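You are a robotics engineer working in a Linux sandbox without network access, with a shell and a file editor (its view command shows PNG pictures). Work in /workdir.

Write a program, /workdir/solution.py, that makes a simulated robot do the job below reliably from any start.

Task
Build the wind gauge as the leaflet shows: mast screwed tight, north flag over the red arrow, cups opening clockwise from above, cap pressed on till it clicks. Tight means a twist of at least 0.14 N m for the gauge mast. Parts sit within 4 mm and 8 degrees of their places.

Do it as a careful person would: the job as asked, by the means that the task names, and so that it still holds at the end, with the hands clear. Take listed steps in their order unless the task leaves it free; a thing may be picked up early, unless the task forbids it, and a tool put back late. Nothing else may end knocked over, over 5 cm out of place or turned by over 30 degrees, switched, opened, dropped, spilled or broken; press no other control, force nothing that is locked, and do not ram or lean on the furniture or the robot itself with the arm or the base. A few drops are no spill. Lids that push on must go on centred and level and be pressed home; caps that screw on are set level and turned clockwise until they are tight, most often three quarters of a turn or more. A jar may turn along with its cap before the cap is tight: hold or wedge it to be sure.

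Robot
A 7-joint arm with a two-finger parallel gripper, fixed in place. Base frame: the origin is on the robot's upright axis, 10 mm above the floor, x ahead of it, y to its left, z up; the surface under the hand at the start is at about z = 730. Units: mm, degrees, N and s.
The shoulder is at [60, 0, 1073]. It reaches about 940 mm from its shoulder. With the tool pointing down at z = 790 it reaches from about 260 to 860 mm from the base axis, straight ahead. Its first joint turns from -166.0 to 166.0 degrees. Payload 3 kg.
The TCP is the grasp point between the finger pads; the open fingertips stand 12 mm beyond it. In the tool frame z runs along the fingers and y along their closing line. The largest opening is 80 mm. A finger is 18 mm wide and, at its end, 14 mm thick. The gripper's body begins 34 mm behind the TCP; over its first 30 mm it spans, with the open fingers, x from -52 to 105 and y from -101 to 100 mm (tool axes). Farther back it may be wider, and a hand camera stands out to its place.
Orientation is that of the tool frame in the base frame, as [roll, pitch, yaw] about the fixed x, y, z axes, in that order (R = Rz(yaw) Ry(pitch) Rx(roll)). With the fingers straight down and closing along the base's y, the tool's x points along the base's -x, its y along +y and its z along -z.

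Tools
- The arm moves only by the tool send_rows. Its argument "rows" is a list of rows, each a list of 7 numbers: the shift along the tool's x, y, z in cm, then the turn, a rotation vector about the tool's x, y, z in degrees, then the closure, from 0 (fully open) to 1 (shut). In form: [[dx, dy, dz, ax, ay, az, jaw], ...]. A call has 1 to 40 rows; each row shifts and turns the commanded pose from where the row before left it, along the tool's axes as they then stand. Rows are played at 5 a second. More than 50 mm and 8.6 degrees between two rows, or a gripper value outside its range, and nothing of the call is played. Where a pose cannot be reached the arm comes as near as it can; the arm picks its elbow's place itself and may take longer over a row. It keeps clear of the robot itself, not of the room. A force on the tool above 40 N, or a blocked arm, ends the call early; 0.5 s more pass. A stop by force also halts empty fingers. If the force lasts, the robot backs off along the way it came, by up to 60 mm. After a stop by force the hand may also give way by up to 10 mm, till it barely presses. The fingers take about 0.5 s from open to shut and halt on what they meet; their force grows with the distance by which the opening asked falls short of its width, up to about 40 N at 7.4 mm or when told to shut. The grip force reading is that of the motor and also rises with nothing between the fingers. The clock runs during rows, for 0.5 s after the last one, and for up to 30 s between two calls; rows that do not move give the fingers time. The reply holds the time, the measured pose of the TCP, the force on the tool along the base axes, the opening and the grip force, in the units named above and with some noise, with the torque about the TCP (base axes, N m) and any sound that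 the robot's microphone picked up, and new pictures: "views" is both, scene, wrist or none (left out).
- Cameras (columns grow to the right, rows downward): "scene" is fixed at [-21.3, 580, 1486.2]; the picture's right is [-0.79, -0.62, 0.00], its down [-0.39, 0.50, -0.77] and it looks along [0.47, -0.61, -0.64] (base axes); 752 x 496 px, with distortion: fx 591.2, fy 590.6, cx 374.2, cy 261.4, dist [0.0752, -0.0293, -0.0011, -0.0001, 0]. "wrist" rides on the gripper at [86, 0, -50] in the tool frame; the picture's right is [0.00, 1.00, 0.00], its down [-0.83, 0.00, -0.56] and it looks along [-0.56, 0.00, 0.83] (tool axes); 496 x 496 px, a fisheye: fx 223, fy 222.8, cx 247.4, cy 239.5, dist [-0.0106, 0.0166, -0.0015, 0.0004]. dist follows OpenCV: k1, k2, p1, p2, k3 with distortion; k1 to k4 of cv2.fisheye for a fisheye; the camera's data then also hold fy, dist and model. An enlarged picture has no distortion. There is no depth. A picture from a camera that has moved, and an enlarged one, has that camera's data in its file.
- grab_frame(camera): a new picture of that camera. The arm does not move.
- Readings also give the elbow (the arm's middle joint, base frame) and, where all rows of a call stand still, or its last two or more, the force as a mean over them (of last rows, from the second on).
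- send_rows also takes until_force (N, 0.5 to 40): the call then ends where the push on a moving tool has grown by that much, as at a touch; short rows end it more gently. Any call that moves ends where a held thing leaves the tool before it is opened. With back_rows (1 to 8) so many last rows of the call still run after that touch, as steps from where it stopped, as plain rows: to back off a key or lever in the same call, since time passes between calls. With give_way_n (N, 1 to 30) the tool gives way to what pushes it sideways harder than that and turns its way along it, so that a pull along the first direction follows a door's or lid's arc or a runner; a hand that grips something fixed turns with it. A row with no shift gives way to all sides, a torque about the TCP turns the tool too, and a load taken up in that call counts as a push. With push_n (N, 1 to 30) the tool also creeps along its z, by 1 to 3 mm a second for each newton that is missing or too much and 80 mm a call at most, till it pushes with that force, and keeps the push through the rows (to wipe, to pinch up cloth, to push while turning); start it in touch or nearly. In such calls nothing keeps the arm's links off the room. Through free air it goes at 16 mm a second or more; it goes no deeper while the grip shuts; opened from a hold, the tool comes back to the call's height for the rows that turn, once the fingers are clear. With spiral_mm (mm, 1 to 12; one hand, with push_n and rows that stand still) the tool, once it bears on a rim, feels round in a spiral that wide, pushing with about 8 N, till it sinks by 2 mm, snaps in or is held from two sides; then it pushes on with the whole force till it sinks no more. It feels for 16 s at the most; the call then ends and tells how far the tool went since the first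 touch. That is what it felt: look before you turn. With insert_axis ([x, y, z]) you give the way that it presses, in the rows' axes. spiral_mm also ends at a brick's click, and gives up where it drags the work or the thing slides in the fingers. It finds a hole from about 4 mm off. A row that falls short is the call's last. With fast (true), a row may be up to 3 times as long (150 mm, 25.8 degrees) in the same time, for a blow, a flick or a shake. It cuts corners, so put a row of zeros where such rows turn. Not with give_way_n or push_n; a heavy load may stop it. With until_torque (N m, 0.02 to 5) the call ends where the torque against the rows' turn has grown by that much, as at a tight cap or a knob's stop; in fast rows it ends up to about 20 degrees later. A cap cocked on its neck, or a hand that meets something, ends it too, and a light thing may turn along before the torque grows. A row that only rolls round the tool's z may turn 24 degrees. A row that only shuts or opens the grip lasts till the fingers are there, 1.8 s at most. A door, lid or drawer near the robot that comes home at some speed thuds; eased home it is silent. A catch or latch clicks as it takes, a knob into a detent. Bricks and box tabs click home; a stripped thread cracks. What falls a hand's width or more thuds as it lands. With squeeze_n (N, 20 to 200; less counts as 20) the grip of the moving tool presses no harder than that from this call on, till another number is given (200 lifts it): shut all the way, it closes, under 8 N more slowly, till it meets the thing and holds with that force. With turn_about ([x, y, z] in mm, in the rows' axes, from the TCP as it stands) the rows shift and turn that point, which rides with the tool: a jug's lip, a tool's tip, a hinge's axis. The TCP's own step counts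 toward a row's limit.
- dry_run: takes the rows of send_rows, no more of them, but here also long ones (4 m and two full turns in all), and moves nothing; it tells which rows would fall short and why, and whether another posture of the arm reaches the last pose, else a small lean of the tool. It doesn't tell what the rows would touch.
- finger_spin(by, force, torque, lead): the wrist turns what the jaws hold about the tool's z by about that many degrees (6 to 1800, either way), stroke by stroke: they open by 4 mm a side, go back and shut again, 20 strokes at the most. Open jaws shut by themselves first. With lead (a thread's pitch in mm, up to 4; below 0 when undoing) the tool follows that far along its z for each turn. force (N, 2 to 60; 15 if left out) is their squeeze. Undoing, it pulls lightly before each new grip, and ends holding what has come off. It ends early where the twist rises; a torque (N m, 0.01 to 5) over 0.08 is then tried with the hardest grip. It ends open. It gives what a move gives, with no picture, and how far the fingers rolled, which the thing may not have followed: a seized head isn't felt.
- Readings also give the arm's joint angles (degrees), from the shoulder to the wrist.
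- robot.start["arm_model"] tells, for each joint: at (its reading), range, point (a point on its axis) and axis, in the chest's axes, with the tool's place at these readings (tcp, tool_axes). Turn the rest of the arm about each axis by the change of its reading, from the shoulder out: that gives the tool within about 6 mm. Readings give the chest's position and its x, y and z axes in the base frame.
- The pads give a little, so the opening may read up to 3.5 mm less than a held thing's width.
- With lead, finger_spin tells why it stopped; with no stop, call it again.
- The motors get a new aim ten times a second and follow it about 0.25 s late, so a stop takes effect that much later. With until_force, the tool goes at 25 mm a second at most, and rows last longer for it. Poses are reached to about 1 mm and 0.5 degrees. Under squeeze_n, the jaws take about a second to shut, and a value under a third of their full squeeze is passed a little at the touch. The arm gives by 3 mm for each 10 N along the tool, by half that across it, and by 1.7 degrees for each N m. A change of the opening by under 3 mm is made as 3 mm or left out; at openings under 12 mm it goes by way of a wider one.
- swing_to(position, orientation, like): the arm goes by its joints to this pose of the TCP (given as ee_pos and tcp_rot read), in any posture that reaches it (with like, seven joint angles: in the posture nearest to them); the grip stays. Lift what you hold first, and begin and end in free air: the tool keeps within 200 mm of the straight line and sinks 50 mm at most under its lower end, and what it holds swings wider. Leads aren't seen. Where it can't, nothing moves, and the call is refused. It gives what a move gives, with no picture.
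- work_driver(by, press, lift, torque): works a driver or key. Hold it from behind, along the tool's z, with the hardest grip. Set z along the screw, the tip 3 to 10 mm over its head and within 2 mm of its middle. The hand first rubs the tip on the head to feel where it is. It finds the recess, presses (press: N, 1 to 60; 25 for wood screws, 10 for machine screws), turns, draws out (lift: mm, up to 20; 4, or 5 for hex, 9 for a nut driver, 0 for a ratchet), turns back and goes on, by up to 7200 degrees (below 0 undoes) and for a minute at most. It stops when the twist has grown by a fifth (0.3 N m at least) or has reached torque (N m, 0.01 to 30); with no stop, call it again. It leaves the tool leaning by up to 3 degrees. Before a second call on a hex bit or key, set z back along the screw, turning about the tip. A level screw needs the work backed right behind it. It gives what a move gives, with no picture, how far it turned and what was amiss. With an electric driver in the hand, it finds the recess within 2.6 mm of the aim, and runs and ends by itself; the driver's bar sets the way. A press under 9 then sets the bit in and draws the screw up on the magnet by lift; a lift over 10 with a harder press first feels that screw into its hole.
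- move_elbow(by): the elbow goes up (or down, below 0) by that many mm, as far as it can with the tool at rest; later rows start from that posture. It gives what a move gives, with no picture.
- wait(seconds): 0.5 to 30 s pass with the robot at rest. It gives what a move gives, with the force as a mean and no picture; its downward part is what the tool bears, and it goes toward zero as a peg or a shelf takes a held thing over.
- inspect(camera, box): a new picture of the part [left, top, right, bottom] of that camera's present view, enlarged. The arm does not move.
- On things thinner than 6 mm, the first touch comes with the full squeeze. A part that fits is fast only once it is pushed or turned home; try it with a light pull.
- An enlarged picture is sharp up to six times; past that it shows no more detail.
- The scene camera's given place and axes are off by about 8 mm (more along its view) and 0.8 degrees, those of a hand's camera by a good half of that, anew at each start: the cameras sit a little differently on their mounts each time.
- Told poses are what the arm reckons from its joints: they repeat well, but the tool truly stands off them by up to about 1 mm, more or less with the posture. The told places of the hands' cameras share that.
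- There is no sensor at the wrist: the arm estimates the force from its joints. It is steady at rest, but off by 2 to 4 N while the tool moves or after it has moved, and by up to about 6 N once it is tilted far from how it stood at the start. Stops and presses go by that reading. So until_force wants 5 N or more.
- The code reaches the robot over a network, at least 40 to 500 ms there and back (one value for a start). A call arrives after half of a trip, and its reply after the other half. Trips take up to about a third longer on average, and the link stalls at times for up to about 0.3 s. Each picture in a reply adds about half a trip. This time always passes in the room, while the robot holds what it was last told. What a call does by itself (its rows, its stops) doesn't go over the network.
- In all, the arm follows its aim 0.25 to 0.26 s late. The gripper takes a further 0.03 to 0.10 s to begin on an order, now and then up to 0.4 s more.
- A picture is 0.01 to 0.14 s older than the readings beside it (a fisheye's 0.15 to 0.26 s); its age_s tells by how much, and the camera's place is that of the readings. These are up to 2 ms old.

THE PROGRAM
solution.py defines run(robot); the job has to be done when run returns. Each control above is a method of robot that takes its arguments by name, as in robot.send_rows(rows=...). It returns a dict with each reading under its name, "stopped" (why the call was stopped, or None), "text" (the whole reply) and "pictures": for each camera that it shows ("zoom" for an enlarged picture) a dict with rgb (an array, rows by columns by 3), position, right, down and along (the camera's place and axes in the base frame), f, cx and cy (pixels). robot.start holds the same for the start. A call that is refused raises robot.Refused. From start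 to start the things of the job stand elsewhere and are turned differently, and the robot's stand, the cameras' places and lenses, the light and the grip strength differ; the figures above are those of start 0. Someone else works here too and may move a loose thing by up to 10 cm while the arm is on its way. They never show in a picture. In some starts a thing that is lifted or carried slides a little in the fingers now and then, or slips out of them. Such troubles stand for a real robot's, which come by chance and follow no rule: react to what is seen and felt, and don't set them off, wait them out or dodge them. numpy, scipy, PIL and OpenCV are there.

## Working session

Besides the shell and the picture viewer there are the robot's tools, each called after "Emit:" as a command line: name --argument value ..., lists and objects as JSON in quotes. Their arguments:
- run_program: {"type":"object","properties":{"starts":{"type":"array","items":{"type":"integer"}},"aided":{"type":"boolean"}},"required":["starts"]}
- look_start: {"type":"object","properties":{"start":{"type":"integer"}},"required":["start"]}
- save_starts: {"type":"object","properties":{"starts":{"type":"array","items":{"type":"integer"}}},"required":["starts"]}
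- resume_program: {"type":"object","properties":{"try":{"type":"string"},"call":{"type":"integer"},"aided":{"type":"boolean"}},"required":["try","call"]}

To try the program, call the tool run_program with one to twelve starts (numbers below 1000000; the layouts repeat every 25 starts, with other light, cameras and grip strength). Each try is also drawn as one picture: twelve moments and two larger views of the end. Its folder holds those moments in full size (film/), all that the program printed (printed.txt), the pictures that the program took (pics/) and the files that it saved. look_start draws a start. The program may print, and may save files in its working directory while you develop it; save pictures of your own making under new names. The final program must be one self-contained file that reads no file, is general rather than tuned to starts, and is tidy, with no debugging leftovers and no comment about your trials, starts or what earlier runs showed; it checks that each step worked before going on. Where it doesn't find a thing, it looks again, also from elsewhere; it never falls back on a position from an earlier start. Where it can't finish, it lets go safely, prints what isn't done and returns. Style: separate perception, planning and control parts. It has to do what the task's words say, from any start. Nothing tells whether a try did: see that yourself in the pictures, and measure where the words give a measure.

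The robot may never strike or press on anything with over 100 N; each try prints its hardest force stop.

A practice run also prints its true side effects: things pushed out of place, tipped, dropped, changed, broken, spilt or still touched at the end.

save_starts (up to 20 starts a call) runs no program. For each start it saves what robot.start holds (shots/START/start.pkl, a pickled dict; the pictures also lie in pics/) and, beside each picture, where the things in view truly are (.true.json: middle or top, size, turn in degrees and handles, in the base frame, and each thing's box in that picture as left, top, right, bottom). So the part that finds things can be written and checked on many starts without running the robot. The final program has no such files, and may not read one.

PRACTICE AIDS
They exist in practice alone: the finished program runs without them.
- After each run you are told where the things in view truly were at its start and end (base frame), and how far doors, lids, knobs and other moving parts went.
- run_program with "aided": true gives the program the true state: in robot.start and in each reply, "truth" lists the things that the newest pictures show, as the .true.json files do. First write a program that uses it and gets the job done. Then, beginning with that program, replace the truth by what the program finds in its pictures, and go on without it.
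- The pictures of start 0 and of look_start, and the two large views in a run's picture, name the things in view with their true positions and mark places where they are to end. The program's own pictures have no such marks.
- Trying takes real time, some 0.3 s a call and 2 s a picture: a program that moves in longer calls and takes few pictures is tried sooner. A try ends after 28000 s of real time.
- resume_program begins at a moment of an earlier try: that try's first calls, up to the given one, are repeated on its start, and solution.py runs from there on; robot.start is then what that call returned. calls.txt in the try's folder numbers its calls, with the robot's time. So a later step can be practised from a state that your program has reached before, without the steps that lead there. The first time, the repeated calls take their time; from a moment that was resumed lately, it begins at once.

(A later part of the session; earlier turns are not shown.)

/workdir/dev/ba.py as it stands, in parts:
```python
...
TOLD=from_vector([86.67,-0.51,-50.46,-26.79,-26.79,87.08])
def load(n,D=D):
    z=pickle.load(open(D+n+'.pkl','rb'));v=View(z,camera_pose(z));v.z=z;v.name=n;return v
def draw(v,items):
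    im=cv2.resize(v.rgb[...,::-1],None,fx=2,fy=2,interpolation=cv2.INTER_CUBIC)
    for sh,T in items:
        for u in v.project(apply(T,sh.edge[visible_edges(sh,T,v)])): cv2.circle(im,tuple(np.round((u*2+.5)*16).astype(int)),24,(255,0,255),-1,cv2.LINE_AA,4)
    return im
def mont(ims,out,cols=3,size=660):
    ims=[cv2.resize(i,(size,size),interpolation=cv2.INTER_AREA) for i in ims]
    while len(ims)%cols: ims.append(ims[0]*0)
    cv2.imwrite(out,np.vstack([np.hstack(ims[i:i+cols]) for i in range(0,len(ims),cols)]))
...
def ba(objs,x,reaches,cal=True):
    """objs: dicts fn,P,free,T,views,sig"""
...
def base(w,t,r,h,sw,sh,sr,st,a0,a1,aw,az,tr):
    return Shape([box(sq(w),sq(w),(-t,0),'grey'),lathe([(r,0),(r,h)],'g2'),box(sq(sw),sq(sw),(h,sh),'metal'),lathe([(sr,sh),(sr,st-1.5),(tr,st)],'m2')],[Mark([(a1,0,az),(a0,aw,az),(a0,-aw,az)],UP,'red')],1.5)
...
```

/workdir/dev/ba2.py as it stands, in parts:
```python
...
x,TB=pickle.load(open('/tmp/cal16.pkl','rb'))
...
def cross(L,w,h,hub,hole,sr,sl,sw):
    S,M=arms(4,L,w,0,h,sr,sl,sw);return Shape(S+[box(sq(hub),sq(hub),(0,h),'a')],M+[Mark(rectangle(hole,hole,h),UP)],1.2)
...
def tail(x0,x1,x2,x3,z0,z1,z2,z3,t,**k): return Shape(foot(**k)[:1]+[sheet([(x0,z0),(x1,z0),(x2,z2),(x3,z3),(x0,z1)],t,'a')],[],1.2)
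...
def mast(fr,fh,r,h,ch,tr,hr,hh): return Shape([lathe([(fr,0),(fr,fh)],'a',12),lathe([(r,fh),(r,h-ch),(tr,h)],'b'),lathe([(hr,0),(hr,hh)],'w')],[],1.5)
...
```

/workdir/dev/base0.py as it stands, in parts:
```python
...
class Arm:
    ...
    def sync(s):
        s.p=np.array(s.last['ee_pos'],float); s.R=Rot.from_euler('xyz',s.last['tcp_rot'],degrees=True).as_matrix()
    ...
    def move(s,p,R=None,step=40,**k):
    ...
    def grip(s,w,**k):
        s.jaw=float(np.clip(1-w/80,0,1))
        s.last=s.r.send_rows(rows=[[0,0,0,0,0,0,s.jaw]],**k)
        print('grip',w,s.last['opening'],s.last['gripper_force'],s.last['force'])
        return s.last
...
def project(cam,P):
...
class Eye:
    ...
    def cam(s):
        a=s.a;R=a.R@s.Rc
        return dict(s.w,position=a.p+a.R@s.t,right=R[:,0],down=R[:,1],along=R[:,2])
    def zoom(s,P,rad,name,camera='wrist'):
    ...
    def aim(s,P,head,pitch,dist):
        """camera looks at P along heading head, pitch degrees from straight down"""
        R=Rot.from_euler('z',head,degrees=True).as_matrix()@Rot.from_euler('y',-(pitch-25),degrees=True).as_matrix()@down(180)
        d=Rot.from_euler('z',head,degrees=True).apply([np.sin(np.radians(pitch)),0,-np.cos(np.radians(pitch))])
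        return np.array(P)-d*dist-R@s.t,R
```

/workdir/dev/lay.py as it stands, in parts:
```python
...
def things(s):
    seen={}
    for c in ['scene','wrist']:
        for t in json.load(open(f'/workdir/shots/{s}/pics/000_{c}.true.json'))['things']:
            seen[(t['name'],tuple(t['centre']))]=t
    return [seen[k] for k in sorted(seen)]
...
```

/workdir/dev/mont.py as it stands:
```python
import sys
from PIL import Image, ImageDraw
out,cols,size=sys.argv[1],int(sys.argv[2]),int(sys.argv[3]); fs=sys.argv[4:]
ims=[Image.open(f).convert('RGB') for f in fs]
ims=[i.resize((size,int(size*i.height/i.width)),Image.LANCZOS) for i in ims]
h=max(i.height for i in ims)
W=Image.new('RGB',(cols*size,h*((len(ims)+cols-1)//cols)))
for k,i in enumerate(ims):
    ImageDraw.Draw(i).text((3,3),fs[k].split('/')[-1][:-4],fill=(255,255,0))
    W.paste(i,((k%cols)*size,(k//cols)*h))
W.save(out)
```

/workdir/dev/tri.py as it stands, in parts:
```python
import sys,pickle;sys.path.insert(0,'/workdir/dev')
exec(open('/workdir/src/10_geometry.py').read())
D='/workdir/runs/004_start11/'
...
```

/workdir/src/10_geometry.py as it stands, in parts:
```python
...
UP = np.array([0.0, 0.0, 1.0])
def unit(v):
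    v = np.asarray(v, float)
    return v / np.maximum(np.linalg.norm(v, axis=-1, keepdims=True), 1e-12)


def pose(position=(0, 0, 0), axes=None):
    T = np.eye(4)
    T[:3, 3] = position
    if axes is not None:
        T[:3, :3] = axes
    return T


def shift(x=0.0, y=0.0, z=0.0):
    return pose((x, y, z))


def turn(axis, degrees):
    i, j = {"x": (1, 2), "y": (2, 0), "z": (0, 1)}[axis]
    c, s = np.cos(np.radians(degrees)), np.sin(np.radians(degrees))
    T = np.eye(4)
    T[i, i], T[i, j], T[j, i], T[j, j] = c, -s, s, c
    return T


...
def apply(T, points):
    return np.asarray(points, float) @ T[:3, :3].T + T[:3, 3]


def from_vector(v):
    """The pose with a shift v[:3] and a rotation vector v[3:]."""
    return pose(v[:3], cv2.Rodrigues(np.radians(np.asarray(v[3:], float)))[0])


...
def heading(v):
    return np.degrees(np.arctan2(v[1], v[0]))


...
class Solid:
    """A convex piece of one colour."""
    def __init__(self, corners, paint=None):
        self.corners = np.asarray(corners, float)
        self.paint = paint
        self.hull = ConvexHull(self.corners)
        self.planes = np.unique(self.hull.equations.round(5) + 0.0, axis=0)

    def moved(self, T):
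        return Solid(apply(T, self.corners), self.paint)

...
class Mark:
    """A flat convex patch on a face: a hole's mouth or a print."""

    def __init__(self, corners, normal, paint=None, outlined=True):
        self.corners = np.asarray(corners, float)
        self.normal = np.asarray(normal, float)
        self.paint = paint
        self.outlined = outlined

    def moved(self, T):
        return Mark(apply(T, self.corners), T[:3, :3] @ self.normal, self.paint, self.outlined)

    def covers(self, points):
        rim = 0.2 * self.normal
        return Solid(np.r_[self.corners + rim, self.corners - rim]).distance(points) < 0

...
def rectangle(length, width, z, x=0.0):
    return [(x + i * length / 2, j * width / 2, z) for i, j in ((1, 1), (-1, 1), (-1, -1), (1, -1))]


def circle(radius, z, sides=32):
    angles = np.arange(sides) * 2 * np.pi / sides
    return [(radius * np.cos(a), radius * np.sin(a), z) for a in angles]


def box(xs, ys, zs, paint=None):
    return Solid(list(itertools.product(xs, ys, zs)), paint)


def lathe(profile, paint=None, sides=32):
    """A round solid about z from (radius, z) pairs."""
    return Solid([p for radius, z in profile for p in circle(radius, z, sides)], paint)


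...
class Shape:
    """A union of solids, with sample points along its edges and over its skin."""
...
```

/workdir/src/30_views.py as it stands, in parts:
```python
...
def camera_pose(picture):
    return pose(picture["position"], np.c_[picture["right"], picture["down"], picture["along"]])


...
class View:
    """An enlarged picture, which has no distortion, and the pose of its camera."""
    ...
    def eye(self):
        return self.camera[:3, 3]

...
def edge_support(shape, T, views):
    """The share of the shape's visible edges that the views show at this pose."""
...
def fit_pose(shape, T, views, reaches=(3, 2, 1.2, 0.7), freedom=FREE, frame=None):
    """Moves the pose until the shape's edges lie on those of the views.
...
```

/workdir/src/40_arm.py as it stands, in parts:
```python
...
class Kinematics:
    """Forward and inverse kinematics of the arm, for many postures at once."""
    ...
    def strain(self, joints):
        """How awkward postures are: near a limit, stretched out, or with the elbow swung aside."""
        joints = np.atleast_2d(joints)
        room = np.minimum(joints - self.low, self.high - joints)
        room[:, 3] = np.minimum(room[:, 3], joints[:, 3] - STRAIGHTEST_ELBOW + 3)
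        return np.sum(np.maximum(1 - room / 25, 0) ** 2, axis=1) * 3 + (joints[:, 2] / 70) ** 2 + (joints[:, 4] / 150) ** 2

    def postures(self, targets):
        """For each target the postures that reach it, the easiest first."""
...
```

View /workdir/pics/a.png

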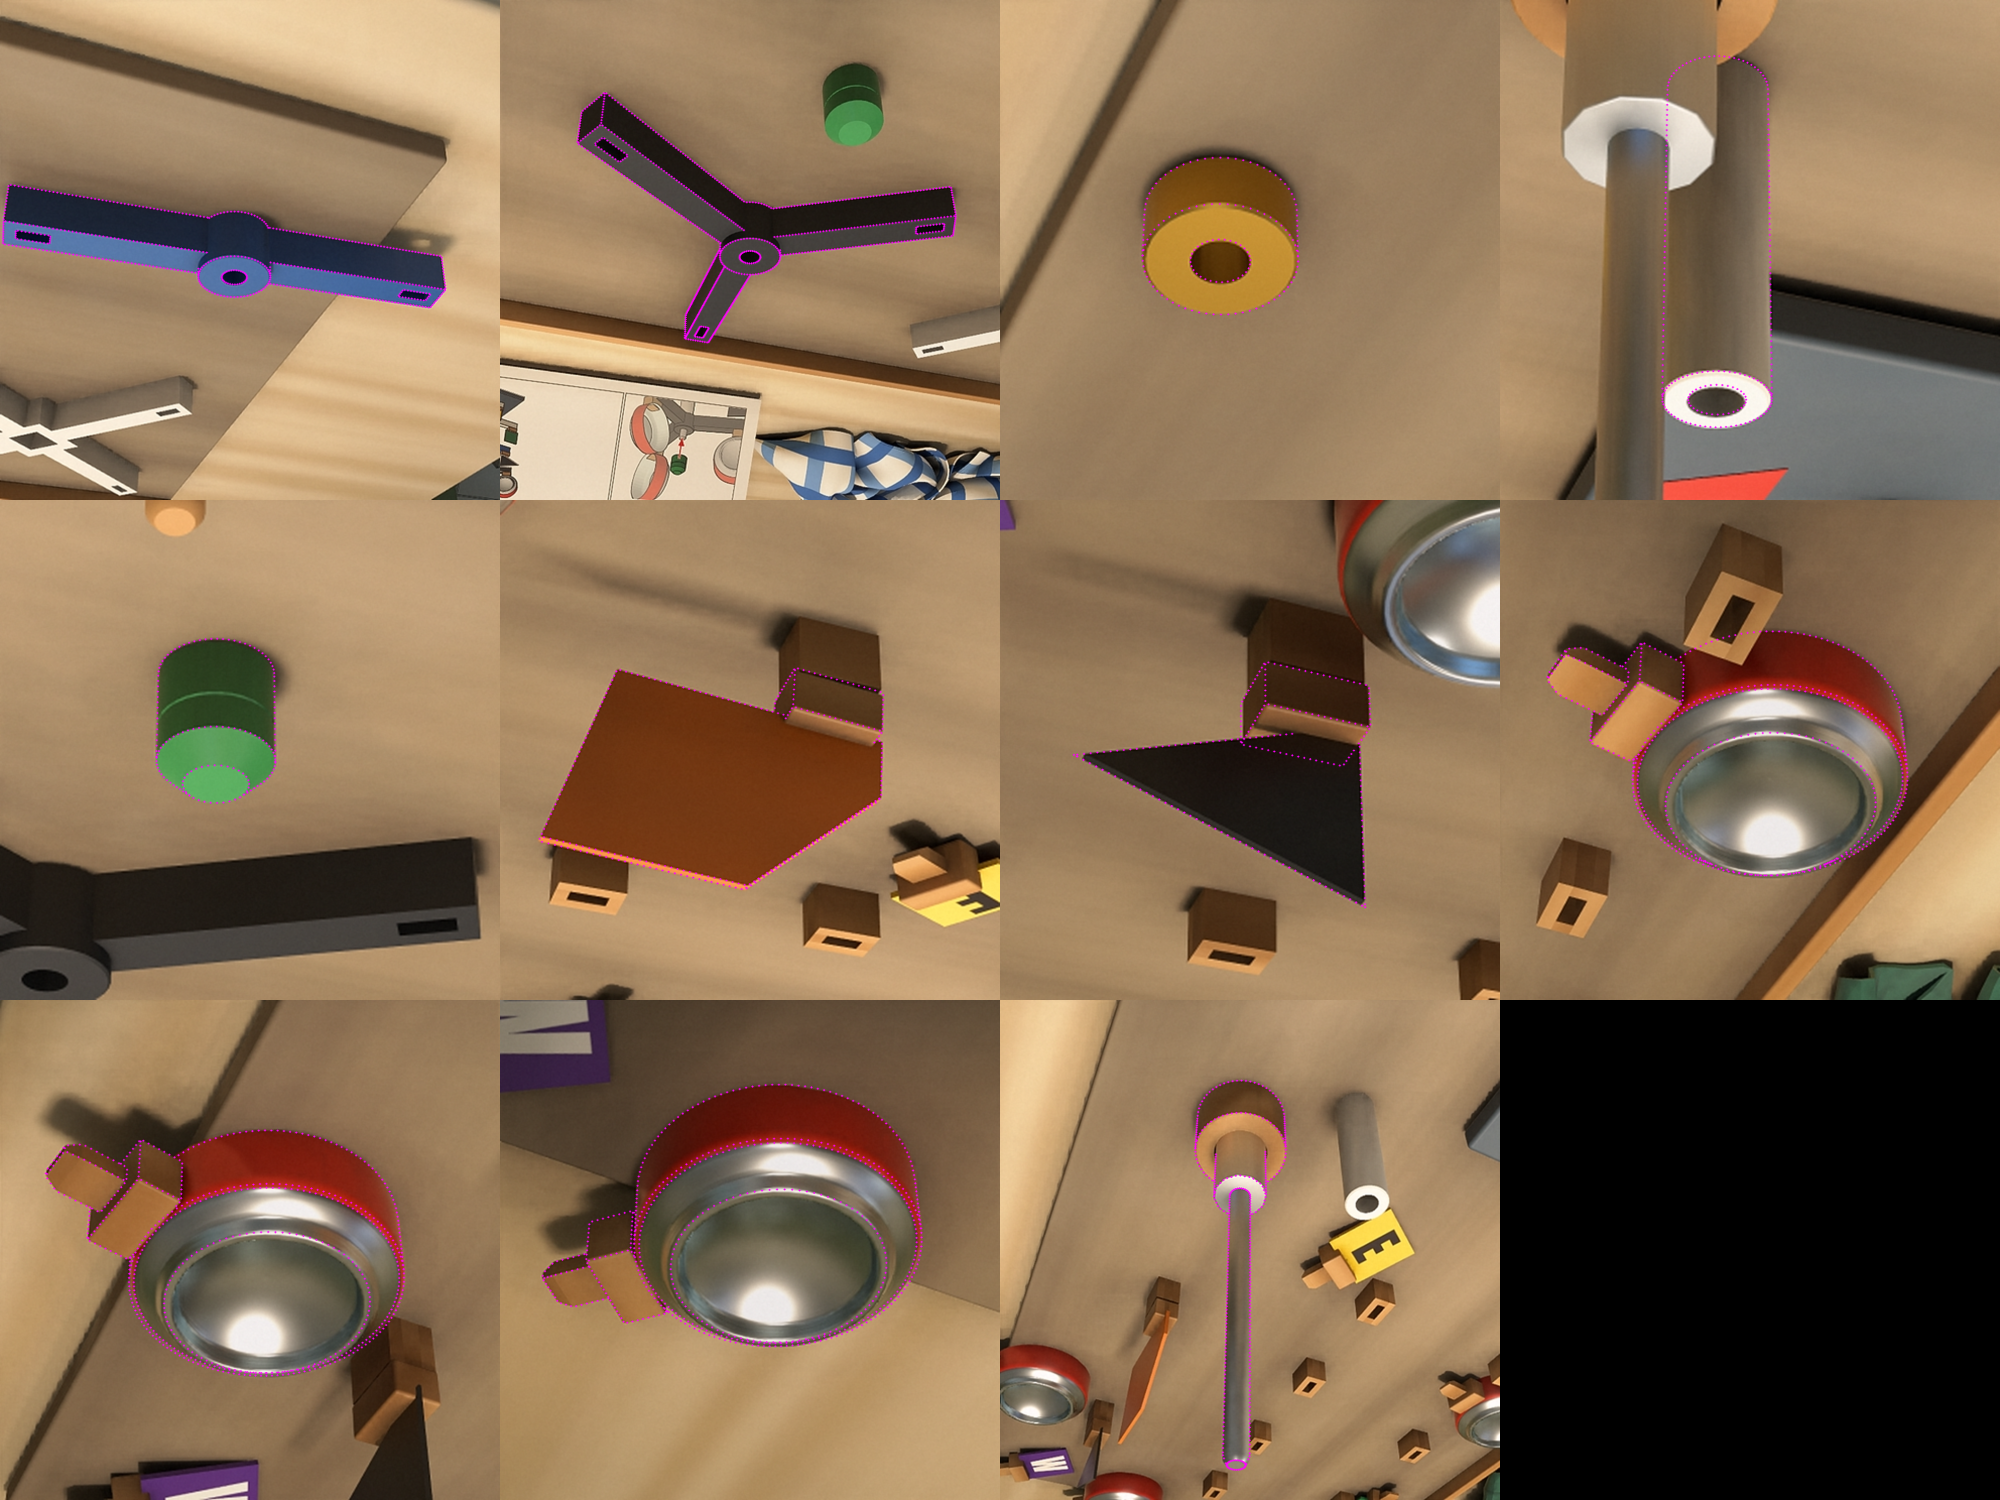

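```bash
cd /workdir && cat > dev/ba3.py <<'EOF'
import sys;sys.path.insert(0,'/workdir/dev')
from ba2 import *
def views(pre,D=D): return [load(os.path.basename(f)[:-4],D) for f in sorted(glob.glob(D+pre+'?.pkl'))]
P={'w': 129.87, 't': 13.2, 'r': 15.03, 'h': 36.8, 'sw': 15.62, 'sh': 50.63, 'sr': 3.94, 'st': 60.85, 'a0': 30.02, 'a1': 62.46, 'aw': 20.19, 'az': 1.04, 'tr': 3.02}
objs=[dict(fn=base,P=P,free=list(P),T=TB,views=views('base')+views('boss'),sig=[99]*6)]
for pre,fn,P,T in [('cross',cross,dict(L=84.05,w=12.1,h=14,hub=30.1,hole=16.6,sr=75,sl=10.45,sw=4.45),[204.44,690.22,755.78,0,0,2.95]),('boom',boom,dict(L=74,w=12.1,z0=0,z1=14,h=18,r=12,hr=4.2,sr=65,sl=10.45,sw=4.45),[57.39,593.45,755.68,0,0,142.27]),('rotor',boom,dict(L=79,w=12.1,z0=0,z1=14,h=18,r=12,hr=4.2,sr=70,sl=10.45,sw=4.45,n=3,a0=90),[334.49,580.24,755.63,0,0,-42.08])]:
    objs.append(dict(fn=fn,P=P,free=[],T=from_vector(T),views=views(pre),sig=[99]*6))
x=ba(objs,x,(1,.6));print(x.round(2))
pickle.dump((x,objs[0]['T']),open('/tmp/cal16b.pkl','wb'))
I=[]
for w in (14,40):
    v=load('fing%d'%w);v.camera=TOLD@from_vector(x);o=v.z['opening']/2
    I.append(draw(v,[(Shape([box((-9,9),(s*o,s*(o+9.5)),(-6,11.5)) for s in (1,-1)],[],1),np.eye(4))]))
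mont(I,'/workdir/pics/a.png',2,992)
EOF
python3 dev/ba3.py | cut -c1-400
```

```text
   base0 703 0.3 [ 0.34 -0.18 -0.24];   base1 786 0.31 [-0.46 -0.02  0.18];   base2 813 0.34 [-0.09 -0.14  0.3 ];   base3 775 0.34 [0.12 0.19 0.03];   base4 705 0.24 [ 0.04  0.13 -0.36];   base5 809 0.21 [ 0.13  0.21 -0.04];   base6 887 0.25 [-0.02  0.02 -0.03];   boss0 324 0.36 [ 0.29 -0.33  0.03];   boss1 324 0.52 [-0.34  0.06  0.03];   boss2 310 0.64 [-0.1  -0.01  0.06];   boss3 371 0.35 [ 0.06
base [450.92 448.72 769.22  -0.03   0.12 -41.97] {'w': 129.35, 't': 13.19, 'r': 14.94, 'h': 36.74, 'sw': 15.55, 'sh': 50.55, 'sr': 3.92, 'st': 60.69, 'a0': 29.88, 'a1': 62.15, 'aw': 20.09, 'az': 1.11, 'tr': 3.0}
cross [204.42 690.25 755.61   0.04   0.12   3.04] {}
boom [ 57.41 593.52 755.46   0.21  -0.02 142.42] {}
boom [334.47 580.3  755.59   0.02   0.14 -41.98] {}
[ 4.5   2.85  1.44  0.05 -0.04  0.21]
```

View /workdir/pics/a.png

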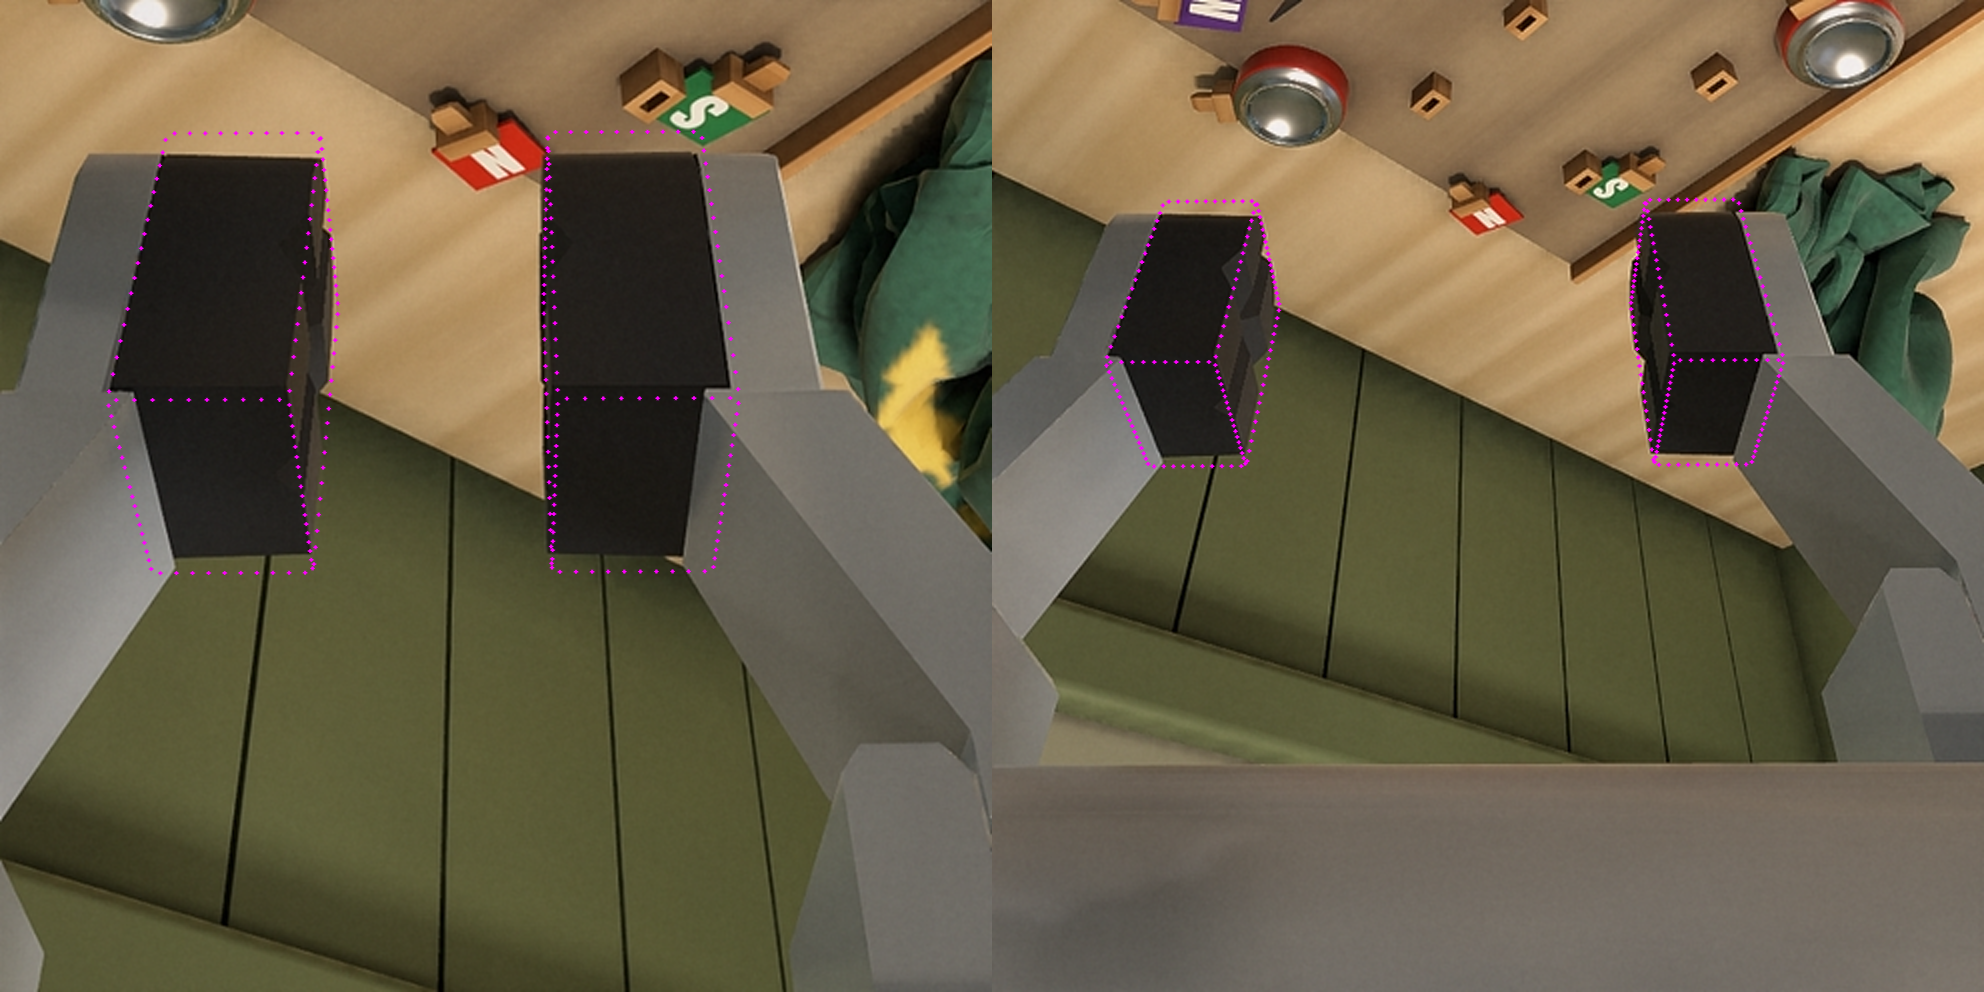

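```bash
cd /workdir
cat dev/base0.py src/10_geometry.py src/30_views.py src/40_arm.py > solution.py; cat >> solution.py <<'EOF'
def run(robot):
    a=Arm(robot);e=Eye(a);K=Kinematics(robot.start)
    def swing(T):
        q=K.postures([T])[0]
        a.last=robot.swing_to(position=list(T[:3,3]),orientation=list(Rot.from_matrix(T[:3,:3]).as_euler('xyz',degrees=True)),like=list(q[0]));a.p,a.R=T[:3,3].copy(),T[:3,:3].copy()
    def mv(T,**k): return a.move(T[:3,3],T[:3,:3],**k)
    B=shift(450.9,448.7,755.6)@turn('z',-42)
    # touch the tray
    a.grip(30)
    for lean in (0,45):
        T=B@shift(-280,-100,25)@turn('z',0)@turn('x',180)@turn('y',-lean)
        swing(shift(z=150)@T);mv(T);r=mv(shift(z=-20)@T,step=1,until_force=6);print('touch',lean,r['ee_pos'][2]-755.6);print(r['text']);mv(shift(z=230)@T)
    F=from_vector([760.13,275.55,763.38,92.89,43.07,36.28])
    sq=lambda h:(-h/2,h/2)
    flag=Shape([box(sq(20),sq(11.6),(0,9.8),'wood'),Solid(rectangle(10,4,0)+rectangle(10,4,-10.1)+rectangle(7.6,1.6,-13.1),'wood'),box(sq(32),sq(1.6),(8,40),'a')],[],1)
    V=[]
    for h,pt in ((48,10),(-20,35)):
        p,R=e.aim(np.array([510,301,761.]),h,pt,330);swing(pose(p,R));a.sync();z=e.zoom(np.array([510,301,761.]),45,'e%d'%pt);V.append(View(z,camera_pose(z)@from_vector([4.5,2.85,1.44,.05,-.04,.21])))
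    F=max((fit_pose(flag,shift(510,301,761)@turn('z',-167)@turn('x',s)@shift(z=-13.5),V) for s in (100,-100)),key=lambda T:edge_support(flag,T,V))
    if F[2,1]<0: F=F@turn('z',180)
    print(F.round(2))
    T=F@pose((0,12-3.2,18),np.c_[[0,0,1],[1,0,0],[0,-1,0]]@np.diag([-1,1,1]))
    print(np.linalg.det(T))
    def best(T): return min((T,T@turn('z',180)),key=lambda t:(K.strain(K.postures([t])[0][0])[0] if len(K.postures([t])[0]) else 99))
    C=from_vector([634.91,340.49,765.59,47.65,96.68,95.89])
    TC=C@pose((0,5,38),np.c_[[0,0,-1],[1,0,0],[0,-1,0]])
    S=from_vector([760.13,275.55,763.38,92.89,43.07,36.28])
    W=shift(643,48,761)@turn('z',162);V=[]
    for h,pt in ((48,10),(-20,35)):
        p,R=e.aim(W[:3,3],h,pt,330);swing(pose(p,R));a.sync();z=e.zoom(W[:3,3],45,'w%d'%pt);V.append(View(z,camera_pose(z)@from_vector([4.5,2.85,1.44,.05,-.04,.21])))
    F=max((fit_pose(flag,W@turn('x',s)@shift(z=-13.5),V) for s in (100,-100)),key=lambda T:edge_support(flag,T,V))
    if F[2,1]<0: F=F@turn('z',180)
    T=F@pose((0,12-2.5,18),np.c_[[0,0,-1],[1,0,0],[0,-1,0]])
    N=shift(793,186,761)@turn('z',119);V=[]
    for h,pt in ((30,25),(-40,35)):
        p,R=e.aim(N[:3,3],h,pt,300);swing(pose(p,R));a.sync();z=e.zoom(N[:3,3],45,'n%d'%pt);V.append(View(z,camera_pose(z)@from_vector([4.5,2.85,1.44,.05,-.04,.21])))
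    F=max((fit_pose(flag,N@turn('x',s)@shift(z=-13.5),V) for s in (100,-100)),key=lambda T:edge_support(flag,T,V))
    if F[2,1]<0: F=F@turn('z',180)
    T=F@pose((0,12-2.5,18),np.c_[[0,0,-1],[1,0,0],[0,-1,0]])
    for n,T,w in (('flag',best(T),40),('cup',best(TC),70)):
        swing(shift(z=150)@T);a.grip(w);mv(shift(z=10)@T);mv(T,step=2,until_force=8)
        a.grip(0,squeeze_n=20);print(a.last['text'][:200]);mv(shift(z=40)@T);e.zoom(a.p,45,n+'20');print(robot.wait(seconds=1)['opening'])
        if n=='cup':
            a.grip(0,squeeze_n=200);print(robot.wait(seconds=1)['text']);e.zoom(a.p,45,n+'40')
        mv(T,step=4,until_force=8);a.grip(w);mv(shift(z=150)@T)
EOF
```

```text
(no output)
```

Emit:
run_program --starts '[16]'

```text
start 16: the program ran to its end; ended at 80 s after 46 calls; force stops 1, the hardest at 155 N; side effects: none; picture: runs/007_start16/film.png
truly, at the start (base frame, mm): compass cross middle [203.0, 691.0, 763.0], turned 3.0 degrees; north flag middle [793.0, 186.0, 761.0], turned 119.0 degrees; east flag middle [510.0, 301.0, 761.0], turned -167.0 degrees; south flag middle [770.0, 269.0, 761.0], turned 50.0 degrees; west flag middle [643.0, 48.0, 761.0], turned 162.0 degrees; brass bearing middle [183.0, 434.0, 761.0], turned -167.0 degrees; vane boom middle [56.0, 594.0, 765.0], turned 143.0 degrees; spacer sleeve middle [434.0, 317.0, 785.0], turned 122.0 degrees; three-armed rotor middle [345.0, 594.0, 765.0], turned -42.0 degrees; vane tail middle [527.0, 186.0, 788.0], turned -42.0 degrees; vane pointer middle [611.0, 111.0, 785.0], turned -42.0 degrees; wind cup middle [656.0, 358.0, 767.0], turned 128.0 degrees; wind cup middle [548.0, 97.0, 767.0], turned 127.0 degrees; wind cup middle [705.0, 78.0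, 767.0], turned -178.0 degrees; gauge mast middle [425.0, 271.0, 838.0], turned -42.0 degrees; mast cap middle [279.0, 532.0, 766.0], turned -117.0 degrees
truly, at the end (base frame, mm): compass cross middle [203.0, 691.0, 763.0], turned 3.0 degrees; north flag middle [794.0, 185.0, 761.0], turned 119.0 degrees; east flag middle [510.0, 301.0, 761.0], turned -167.0 degrees; south flag middle [770.0, 269.0, 761.0], turned 50.0 degrees; west flag middle [643.0, 48.0, 761.0], turned 162.0 degrees; brass bearing middle [183.0, 434.0, 761.0], turned -167.0 degrees; vane boom middle [56.0, 594.0, 765.0], turned 143.0 degrees; spacer sleeve middle [434.0, 317.0, 785.0], turned 122.0 degrees; three-armed rotor middle [345.0, 594.0, 765.0], turned -42.0 degrees; vane tail middle [528.0, 186.0, 788.0], turned -42.0 degrees; vane pointer middle [611.0, 111.0, 785.0], turned -42.0 degrees; wind cup middle [655.0, 358.0, 767.0], turned 128.0 degrees; wind cup middle [548.0, 97.0, 767.0], turned 127.0 degrees; wind cup middle [705.0, 78.0, 767.0], turned -178.0 degrees; gauge mast middle [425.0, 271.0, 838.0], turned -42.0 degrees; mast cap middle [279.0, 532.0, 766.0], turned -117.0 degrees
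9000e-01 -1.7000e-01  7.6287e+02]
 [ 0.0000e+00  0.0000e+00  0.0000e+00  1.0000e+00]]
0.9999999999999997
grip 40 40.3 0.0 [0.7, 0.7, 0.1]
move [799.1 187.4 779.4] [799.1, 186.9, 778.5] [-180.0, -9.9, -151.2] [0.6, 2.1, 0.6] None [14.4, 73.9, 0.8, 40.6, -3.3, 75.2, -12.9]
move [799.1 187.4 769.4] [799.0, 186.9, 769.7] [-180.0, -9.9, -151.2] [0.1, 1.7, 1.7] None [14.4, 75.4, 0.8, 39.2, -3.3, 75.1, -12.9]
grip 0 31.0 19.6 [-0.1, 1.3, 1.8]
t: 50.0
ee_pos: [799.0, 187.0, 769.7]
tcp_rot: [-180.0, -9.9, -151.2]
force: [-0.1, 1.3, 1.8]
mean force: [0.02, 1.37, 1.66]
torque: [-0.07, -0.04, 0.13]
opening: 31.0
gripper_force: 19.6
joint angles
move [799.1 187.4 809.4] [798.7, 187.2, 809.4] [-180.0, -9.9, -151.2] [-0.3, 2.3, 1.0] None [14.4, 69.6, 0.9, 44.0, -3.3, 76.0, -12.9]
31.0
move [799.1 187.4 769.4] [799.0, 187.1, 769.5] [-180.0, -9.9, -151.2] [1.4, 1.3, 2.3] None [14.4, 75.3, 0.9, 39.3, -3.3, 75.0, -12.9]
grip 40 40.0 0.2 [1.5, 0.8, 1.5]
move [799.1 187.4 919.4] [799.8, 187.3, 920.4] [179.9, -9.8, -151.2] [0.3, 1.0, 1.3] None [14.4, 62.0, 1.1, 41.5, -3.3, 86.1, -13.3]
grip 70 70.1 0.0 [0.4, 1.1, 2.0]
move [665.  363.8 780.2] [665.4, 364.2, 781.1] [179.7, -0.7, -142.3] [-0.6, 0.7, 1.8] None [29.9, 50.6, 1.3, 85.7, -1.2, 44.4, -6.1]
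move [665.  363.8 770.2] [665.4, 364.1, 769.7] [179.7, -0.7, -142.3] [-0.7, 1.2, 1.6] None [29.9, 51.8, 1.3, 85.4, -1.2, 43.5, -6.1]
grip 0 57.9 19.2 [-0.8, 1.3, 1.4]
t: 67.2
ee_pos: [665.3, 364.0, 769.8]
tcp_rot: [179.7, -0.7, -142.3]
force: [-0.8, 1.3, 1.4]
mean force: [-0.8, 1.28, 1.47]
torque: [-0.14, -0.06, 0.01]
opening: 57.9
gripper_force: 19.2
joint angles:
move [665.  363.8 810.2] [664.2, 363.5, 809.5] [179.7, -0.7, -142.3] [-1.1, 2.5, -0.6] None [29.7, 47.1, 1.5, 87.3, -1.2, 46.3, -6.1]
57.9
grip 0 57.6 32.9 [-0.2, 1.5, 1.2]
t: 73.7
ee_pos: [664.6, 363.7, 810.0]
tcp_rot: [179.7, -0.6, -142.3]
force: [-0.2, 1.3, 1.2]
mean force: [-0.1, 1.44, 1.22]
torque: [-0.06, 0.0, 0.06]
opening: 57.6
gripper_force: 33.3
joint angles: [29.7, 47.2, 1.5, 87.2, -1.2, 46.4, -6.1]
elbow: [309.1, 145.0, 1227.1]
chest position: [-0.1, -0.0, 1072.9]
chest axes: [[1.0, 0.0, 0.0], [0.0, 1.0, 0.0], [0.0, 0.0, 1.0]]
stops so far: 1, the hardest at 155 N
move [665.  363.8 770.2] [664.4, 363.8, 770.4] [179.7, -0.6, -142.3] [-0.1, -0.3, -0.4] None [29.8, 51.6, 1.5, 85.7, -1.4, 43.4, -6.0]
grip 70 69.8 0.2 [0.0, -0.2, -0.2]
move [665.  363.8 920.2] [663.6, 363.1, 920.4] [179.6, -0.7, -142.3] [0.4, 0.6, 0.4] None [29.2, 36.8, 2.3, 87.5, -1.3, 56.4, -6.0]
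```

```bash
cd /workdir/runs/007*; grep -A2 'touch' printed.txt | cut -c1-250; grep grip printed.txt; python3 ../../dev/mont.py ../../pics/a.png 3 496 flag20.png cup20.png cup40.png
```

```text
touch 0 13.0
t: 9.8
ee_pos: [176.2, 561.4, 768.6]
--
touch 45 49.19999999999993
t: 18.0
ee_pos: [175.2, 562.3, 804.8]
grip 30 30.4 0.0 [-0.2, 0.5, 0.1]
gripper_force: 0.1
gripper_force: 0.0
grip 40 40.3 0.0 [0.7, 0.7, 0.1]
grip 0 31.0 19.6 [-0.1, 1.3, 1.8]
gripper_force: 19.6
grip 40 40.0 0.2 [1.5, 0.8, 1.5]
grip 70 70.1 0.0 [0.4, 1.1, 2.0]
grip 0 57.9 19.2 [-0.8, 1.3, 1.4]
gripper_force: 19.2
grip 0 57.6 32.9 [-0.2, 1.5, 1.2]
gripper_force: 33.3
grip 70 69.8 0.2 [0.0, -0.2, -0.2]
```

View /workdir/pics/a.png

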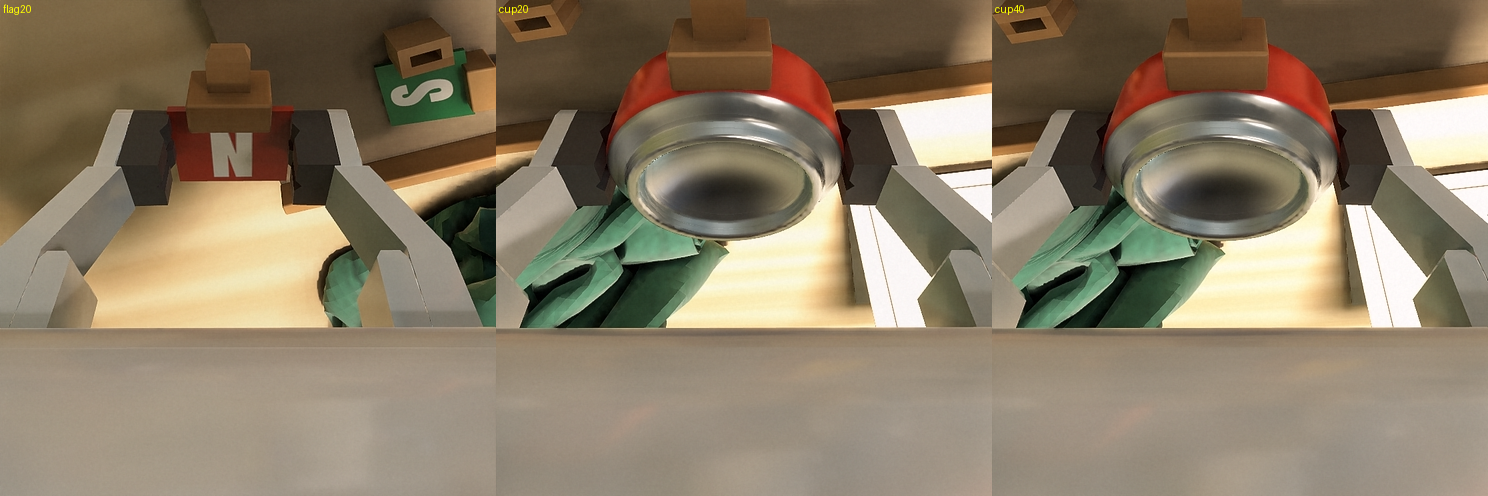

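```bash
cd /workdir/runs/007*; grep '^move' printed.txt | head -6 | cut -c1-330; sed -n 5,22p printed.txt | cut -c1-250
```

```text
move [175.9 561.7 780.6] [176.0, 561.9, 781.0] [-179.9, -0.3, -42.1] [-0.4, 0.6, 2.0] None [78.8, 32.7, -0.5, 120.7, 0.0, 26.7, -59.4]
move [175.9 561.7 760.6] [176.2, 561.4, 768.6] [180.0, -0.3, -42.1] [0.4, 1.5, 2.9] stopped in row 16: the force on the tool changed by as much as was asked; the commanded pose now lies on the row's line, as far along as the tool got [78.7, 34.4, -0.3, 120.2, -0.2, 25.5, -59.3]
move [ 175.9  561.7 1010.6] [176.9, 560.4, 1010.4] [179.9, 0.3, -42.2] [1.5, 2.0, 1.4] None [75.0, 7.7, 3.2, 118.1, -0.1, 54.1, -59.6]
move [175.9 561.7 780.6] [176.0, 561.8, 804.8] [-180.0, 44.1, -42.3] [-1.3, 1.0, 1.4] stopped in row 4: the force on the tool passed its limit at 155 N (the readings are from after the stop); the commanded pose is now the measured one [58.2, 31.1, 14.6, 123.0, 78.1, 33.6, -138.3]
move [175.9 561.7 760.6] [175.2, 562.3, 804.8] [180.0, 44.6, -42.2] [0.3, 0.3, 1.9] stopped in row 4: the force on the tool changed by as much as was asked; the commanded pose now lies on the row's line, as far along as the tool got [57.9, 31.2, 14.8, 123.0, 78.4, 33.9, -138.8]
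move [ 175.9  561.7 1010.6] [178.4, 559.6, 1011.2] [179.9, 45.2, -41.9] [0.1, 1.0, 1.8] None [55.2, 4.7, 14.7, 128.2, 61.5, 47.3, -112.6]
t: 9.8
ee_pos: [176.2, 561.4, 768.6]
tcp_rot: [180.0, -0.3, -42.1]
force: [0.4, 1.5, 2.9]
torque: [-0.1, 0.1, 0.22]
opening: 30.4
gripper_force: 0.1
joint angles: [78.7, 34.4, -0.3, 120.2, -0.2, 25.5, -59.3]
elbow: [108.9, 242.0, 1286.9]
joints allow a turn about the tool's z of: [210.0, -190.0]
chest position: [-0.1, -0.0, 1072.9]
chest axes: [[1.0, 0.0, 0.0], [0.0, 1.0, 0.0], [0.0, 0.0, 1.0]]
stopped in row 16: the force on the tool changed by as much as was asked; the commanded pose now lies on the row's line, as far along as the tool got
move [ 175.9  561.7 1010.6] [176.9, 560.4, 1010.4] [179.9, 0.3, -42.2] [1.5, 2.0, 1.4] None [75.0, 7.7, 3.2, 118.1, -0.1, 54.1, -59.6]
move [175.9 561.7 780.6] [176.0, 561.8, 804.8] [-180.0, 44.1, -42.3] [-1.3, 1.0, 1.4] stopped in row 4: the force on the tool passed its limit at 155 N (the readings are from after the stop); the commanded pose is now the measured one [58.2, 31.1, 14
move [175.9 561.7 760.6] [175.2, 562.3, 804.8] [180.0, 44.6, -42.2] [0.3, 0.3, 1.9] stopped in row 4: the force on the tool changed by as much as was asked; the commanded pose now lies on the row's line, as far along as the tool got [57.9, 31.2, 14.8
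touch 45 49.19999999999993
t: 18.0
```

```bash
cd /workdir
cat > dev/build.sh <<'EOF'
#!/bin/bash
# build.sh [extra dev file]
cd /workdir; cat src/*.py $1 > solution.py; python3 -m py_compile solution.py
EOF
chmod +x dev/build.sh
cat > src/20_kit.py <<'EOF'


# =============================================================================
# The kit: shapes of the parts, and the ways in which they rest and are held
# =============================================================================
# Heights are counted from the tray, on the mast's axis.

BOSS_TOP, SQUARE_TOP, STUD_TOP = 50.2, 64.0, 74.1
ARM_HEIGHT, HUB_HEIGHT, TENON = 14.0, 18.0, 13.1
MAST_FOOT, MAST_LENGTH = 47.0, 164.4
BEARING_HEIGHT, SLEEVE_HEIGHT, CAP_HEIGHT = 10.0, 58.0, 20.0
CUP_RADIUS, CUP_CENTRE = 29.0, 38.0
X, Y, Z = np.eye(3)


def span(width):
    return -width / 2, width / 2


def base_shape():
    arrow = Mark([(62.15, 0, 14.5), (29.9, 20.1, 14.5), (29.9, -20.1, 14.5)], UP, "red", depth=2.0)
    return Shape([box(span(129.35), span(129.35), (0.2, 13.4), "slate"),
                  lathe([(15, 13.4), (15, BOSS_TOP)]),
                  box(span(15.6), span(15.6), (BOSS_TOP, SQUARE_TOP)),
                  lathe([(3.95, SQUARE_TOP), (3.95, STUD_TOP - 1.5), (3, STUD_TOP)])], [arrow], 2.0)


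def spoke_turns(count):
    return [turn("z", 360 * k / count) for k in range(count)]


def spoked_shape(count, slot_radius, hub, hole, paint):
    """A hub with arms that each end in a slot."""
    arm = box((9, slot_radius + 9), span(12.1), (0, ARM_HEIGHT), paint)
    marks = [Mark(hole(hub.corners[:, 2].max()), UP), Mark(hole(0), -UP)]
    for T in spoke_turns(count):
        marks += [Mark(rectangle(10.45, 4.45, z, slot_radius), normal).moved(T)
                  for z, normal in ((ARM_HEIGHT, UP), (0, -UP))]
    return Shape([hub] + [arm.moved(T) for T in spoke_turns(count)], marks, 2.0)


def spinner_shape(count, slot_radius, paint):
    return spoked_shape(count, slot_radius, lathe([(12, 0), (12, HUB_HEIGHT)], paint), lambda z: circle(4.2, z), paint)


def tube_shape(radius, height, paint, end_paint):
    marks = [Mark(circle(r, z), normal, colour, outlined)
             for z, normal in ((height, UP), (0, -UP))
             for r, colour, outlined in ((radius, end_paint, False), (4.25, None, True))]
    return Shape([lathe([(radius, 0), (radius, height)], paint)], marks, 1.5)


def footed_shape(*solids):
    """A part on a wooden foot, whose tenon points down from the origin."""
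    tenon = Solid(rectangle(10.1, 4, 0) + rectangle(10.1, 4, 3 - TENON) + rectangle(7.7, 1.6, -TENON), "wood")
    return Shape([box(span(19.8), span(11.5), (0, 9.8), "wood"), tenon, *solids], spacing=1.5)


def cup_shape():
    """The cup opens toward -y."""
    T = shift(z=CUP_CENTRE) @ turn("x", -90)
    return footed_shape(lathe([(CUP_RADIUS, -9.6), (CUP_RADIUS, 6.1)], "red", 40).moved(T),
                        lathe([(CUP_RADIUS - 1.2, 6.1), (21.5, 11.6)], None, 40).moved(T),
                        lathe([(CUP_RADIUS - 0.3, -9.7), (CUP_RADIUS - 0.3, -9.0)], None, 40).moved(T))


BASE_SHAPE = base_shape()
EOF
python3 - <<'EOF'
s=open('/workdir/src/10_geometry.py').read()
s=s.replace("def __init__(self, corners, normal, paint=None, outlined=True):","def __init__(self, corners, normal, paint=None, outlined=True, depth=0.2):").replace("        self.outlined = outlined\n","        self.outlined = outlined\n        self.depth = depth\n").replace("self.paint, self.outlined)","self.paint, self.outlined, self.depth)").replace("rim = 0.2 * self.normal","rim = self.depth * self.normal")
open('/workdir/src/10_geometry.py','w').write(s)
EOF
cat > dev/collect.py <<'EOF'

import pickle,time
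exec(open('/workdir/dev/base0.py').read())
def run(robot):
    a=Arm(robot);e=Eye(a);K=Kinematics(robot.start);out={}
    m=[t for t in robot.start['truth'] if t['name']=='gauge mast'][0]
    B=shift(*m['centre'][:2],m['foot_top_z'][0])@turn('z',m['yaw'])@shift(-100,150)
    out['B']=B;out['start']={k:v for k,v in robot.start.items() if k!='pictures'}
    def swing(T):
        q=K.postures([T])[0]
        if not len(q): print('no ik');return False
        try: a.last=robot.swing_to(position=list(T[:3,3]),orientation=list(Rot.from_matrix(T[:3,:3]).as_euler('xyz',degrees=True)),like=list(q[0]))
        except robot.Refused as ex: print(ex,q[0].round());return False
        a.last=robot.wait(seconds=.5);a.sync();return True
    def zoom(P,r,name,camera='wrist'):
        c=e.cam() if camera=='wrist' else e.sc
        d=unit(P-c['position']);u=unit(np.cross(d,c['down']));w=np.cross(d,u)
        px=project(c,[P+r*u,P-r*u,P+r*w,P-r*w]);W=496 if camera=='wrist' else 752
        b=np.clip(np.r_[px.min(0),px.max(0)],0,[W,496,W,496]).round().astype(int).tolist()
        z=robot.inspect(camera=camera,box=b)['pictures']['zoom'];z['box']=b;z['tool']=pose(a.p,a.R);out[name]=z
    def vp(P,h,pitch,d,lean=0,roll=0):
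        R=turn('z',h)@turn('x',roll);sight=R[:3,:3]@[np.sin(np.radians(pitch)),0,-np.cos(np.radians(pitch))]
        R=(R@turn('y',180-lean))[:3,:3]
        return pose(P-d*sight-R@e.t,R)
    P=apply(B,[0,0,30]);h=heading(P-K.shoulder)
    for j,(dh,pt,d,lean,roll) in enumerate([(0,10,330,-20,0),(0,45,340,20,0),(80,28,280,0,0),(0,25,300,0,25),(0,25,300,0,-25),(-80,28,280,0,0)]):
        if swing(vp(P,h+dh,pt,d,lean,roll)): zoom(P,90,'cal%d'%j)
    for j,(x,y) in enumerate([(-330,-110),(-110,-10),(110,-130),(300,-40)]):
        C=apply(B,[x,y,380])
        if swing(vp(C,m['yaw']+90,0,0,-10)):
            for i,wx in enumerate((-400,-200,0,200,390)):
                if i in (j,j+1):
                    for k,wy in enumerate((-130,70)): zoom(apply(B,[wx,wy,10]),115,'sur%d%d%d'%(j,i,k))
    for i,wx in enumerate((-300,0,300)): zoom(apply(B,[wx,-20,10]),220,'scene%d'%i,'scene')
    out['truth']=robot.grab_frame(camera='scene')['truth']+robot.grab_frame(camera='wrist')['truth']
    pickle.dump(out,open('data.pkl','wb'))
EOF
dev/build.sh dev/collect.py
```

```text
(no output)
```

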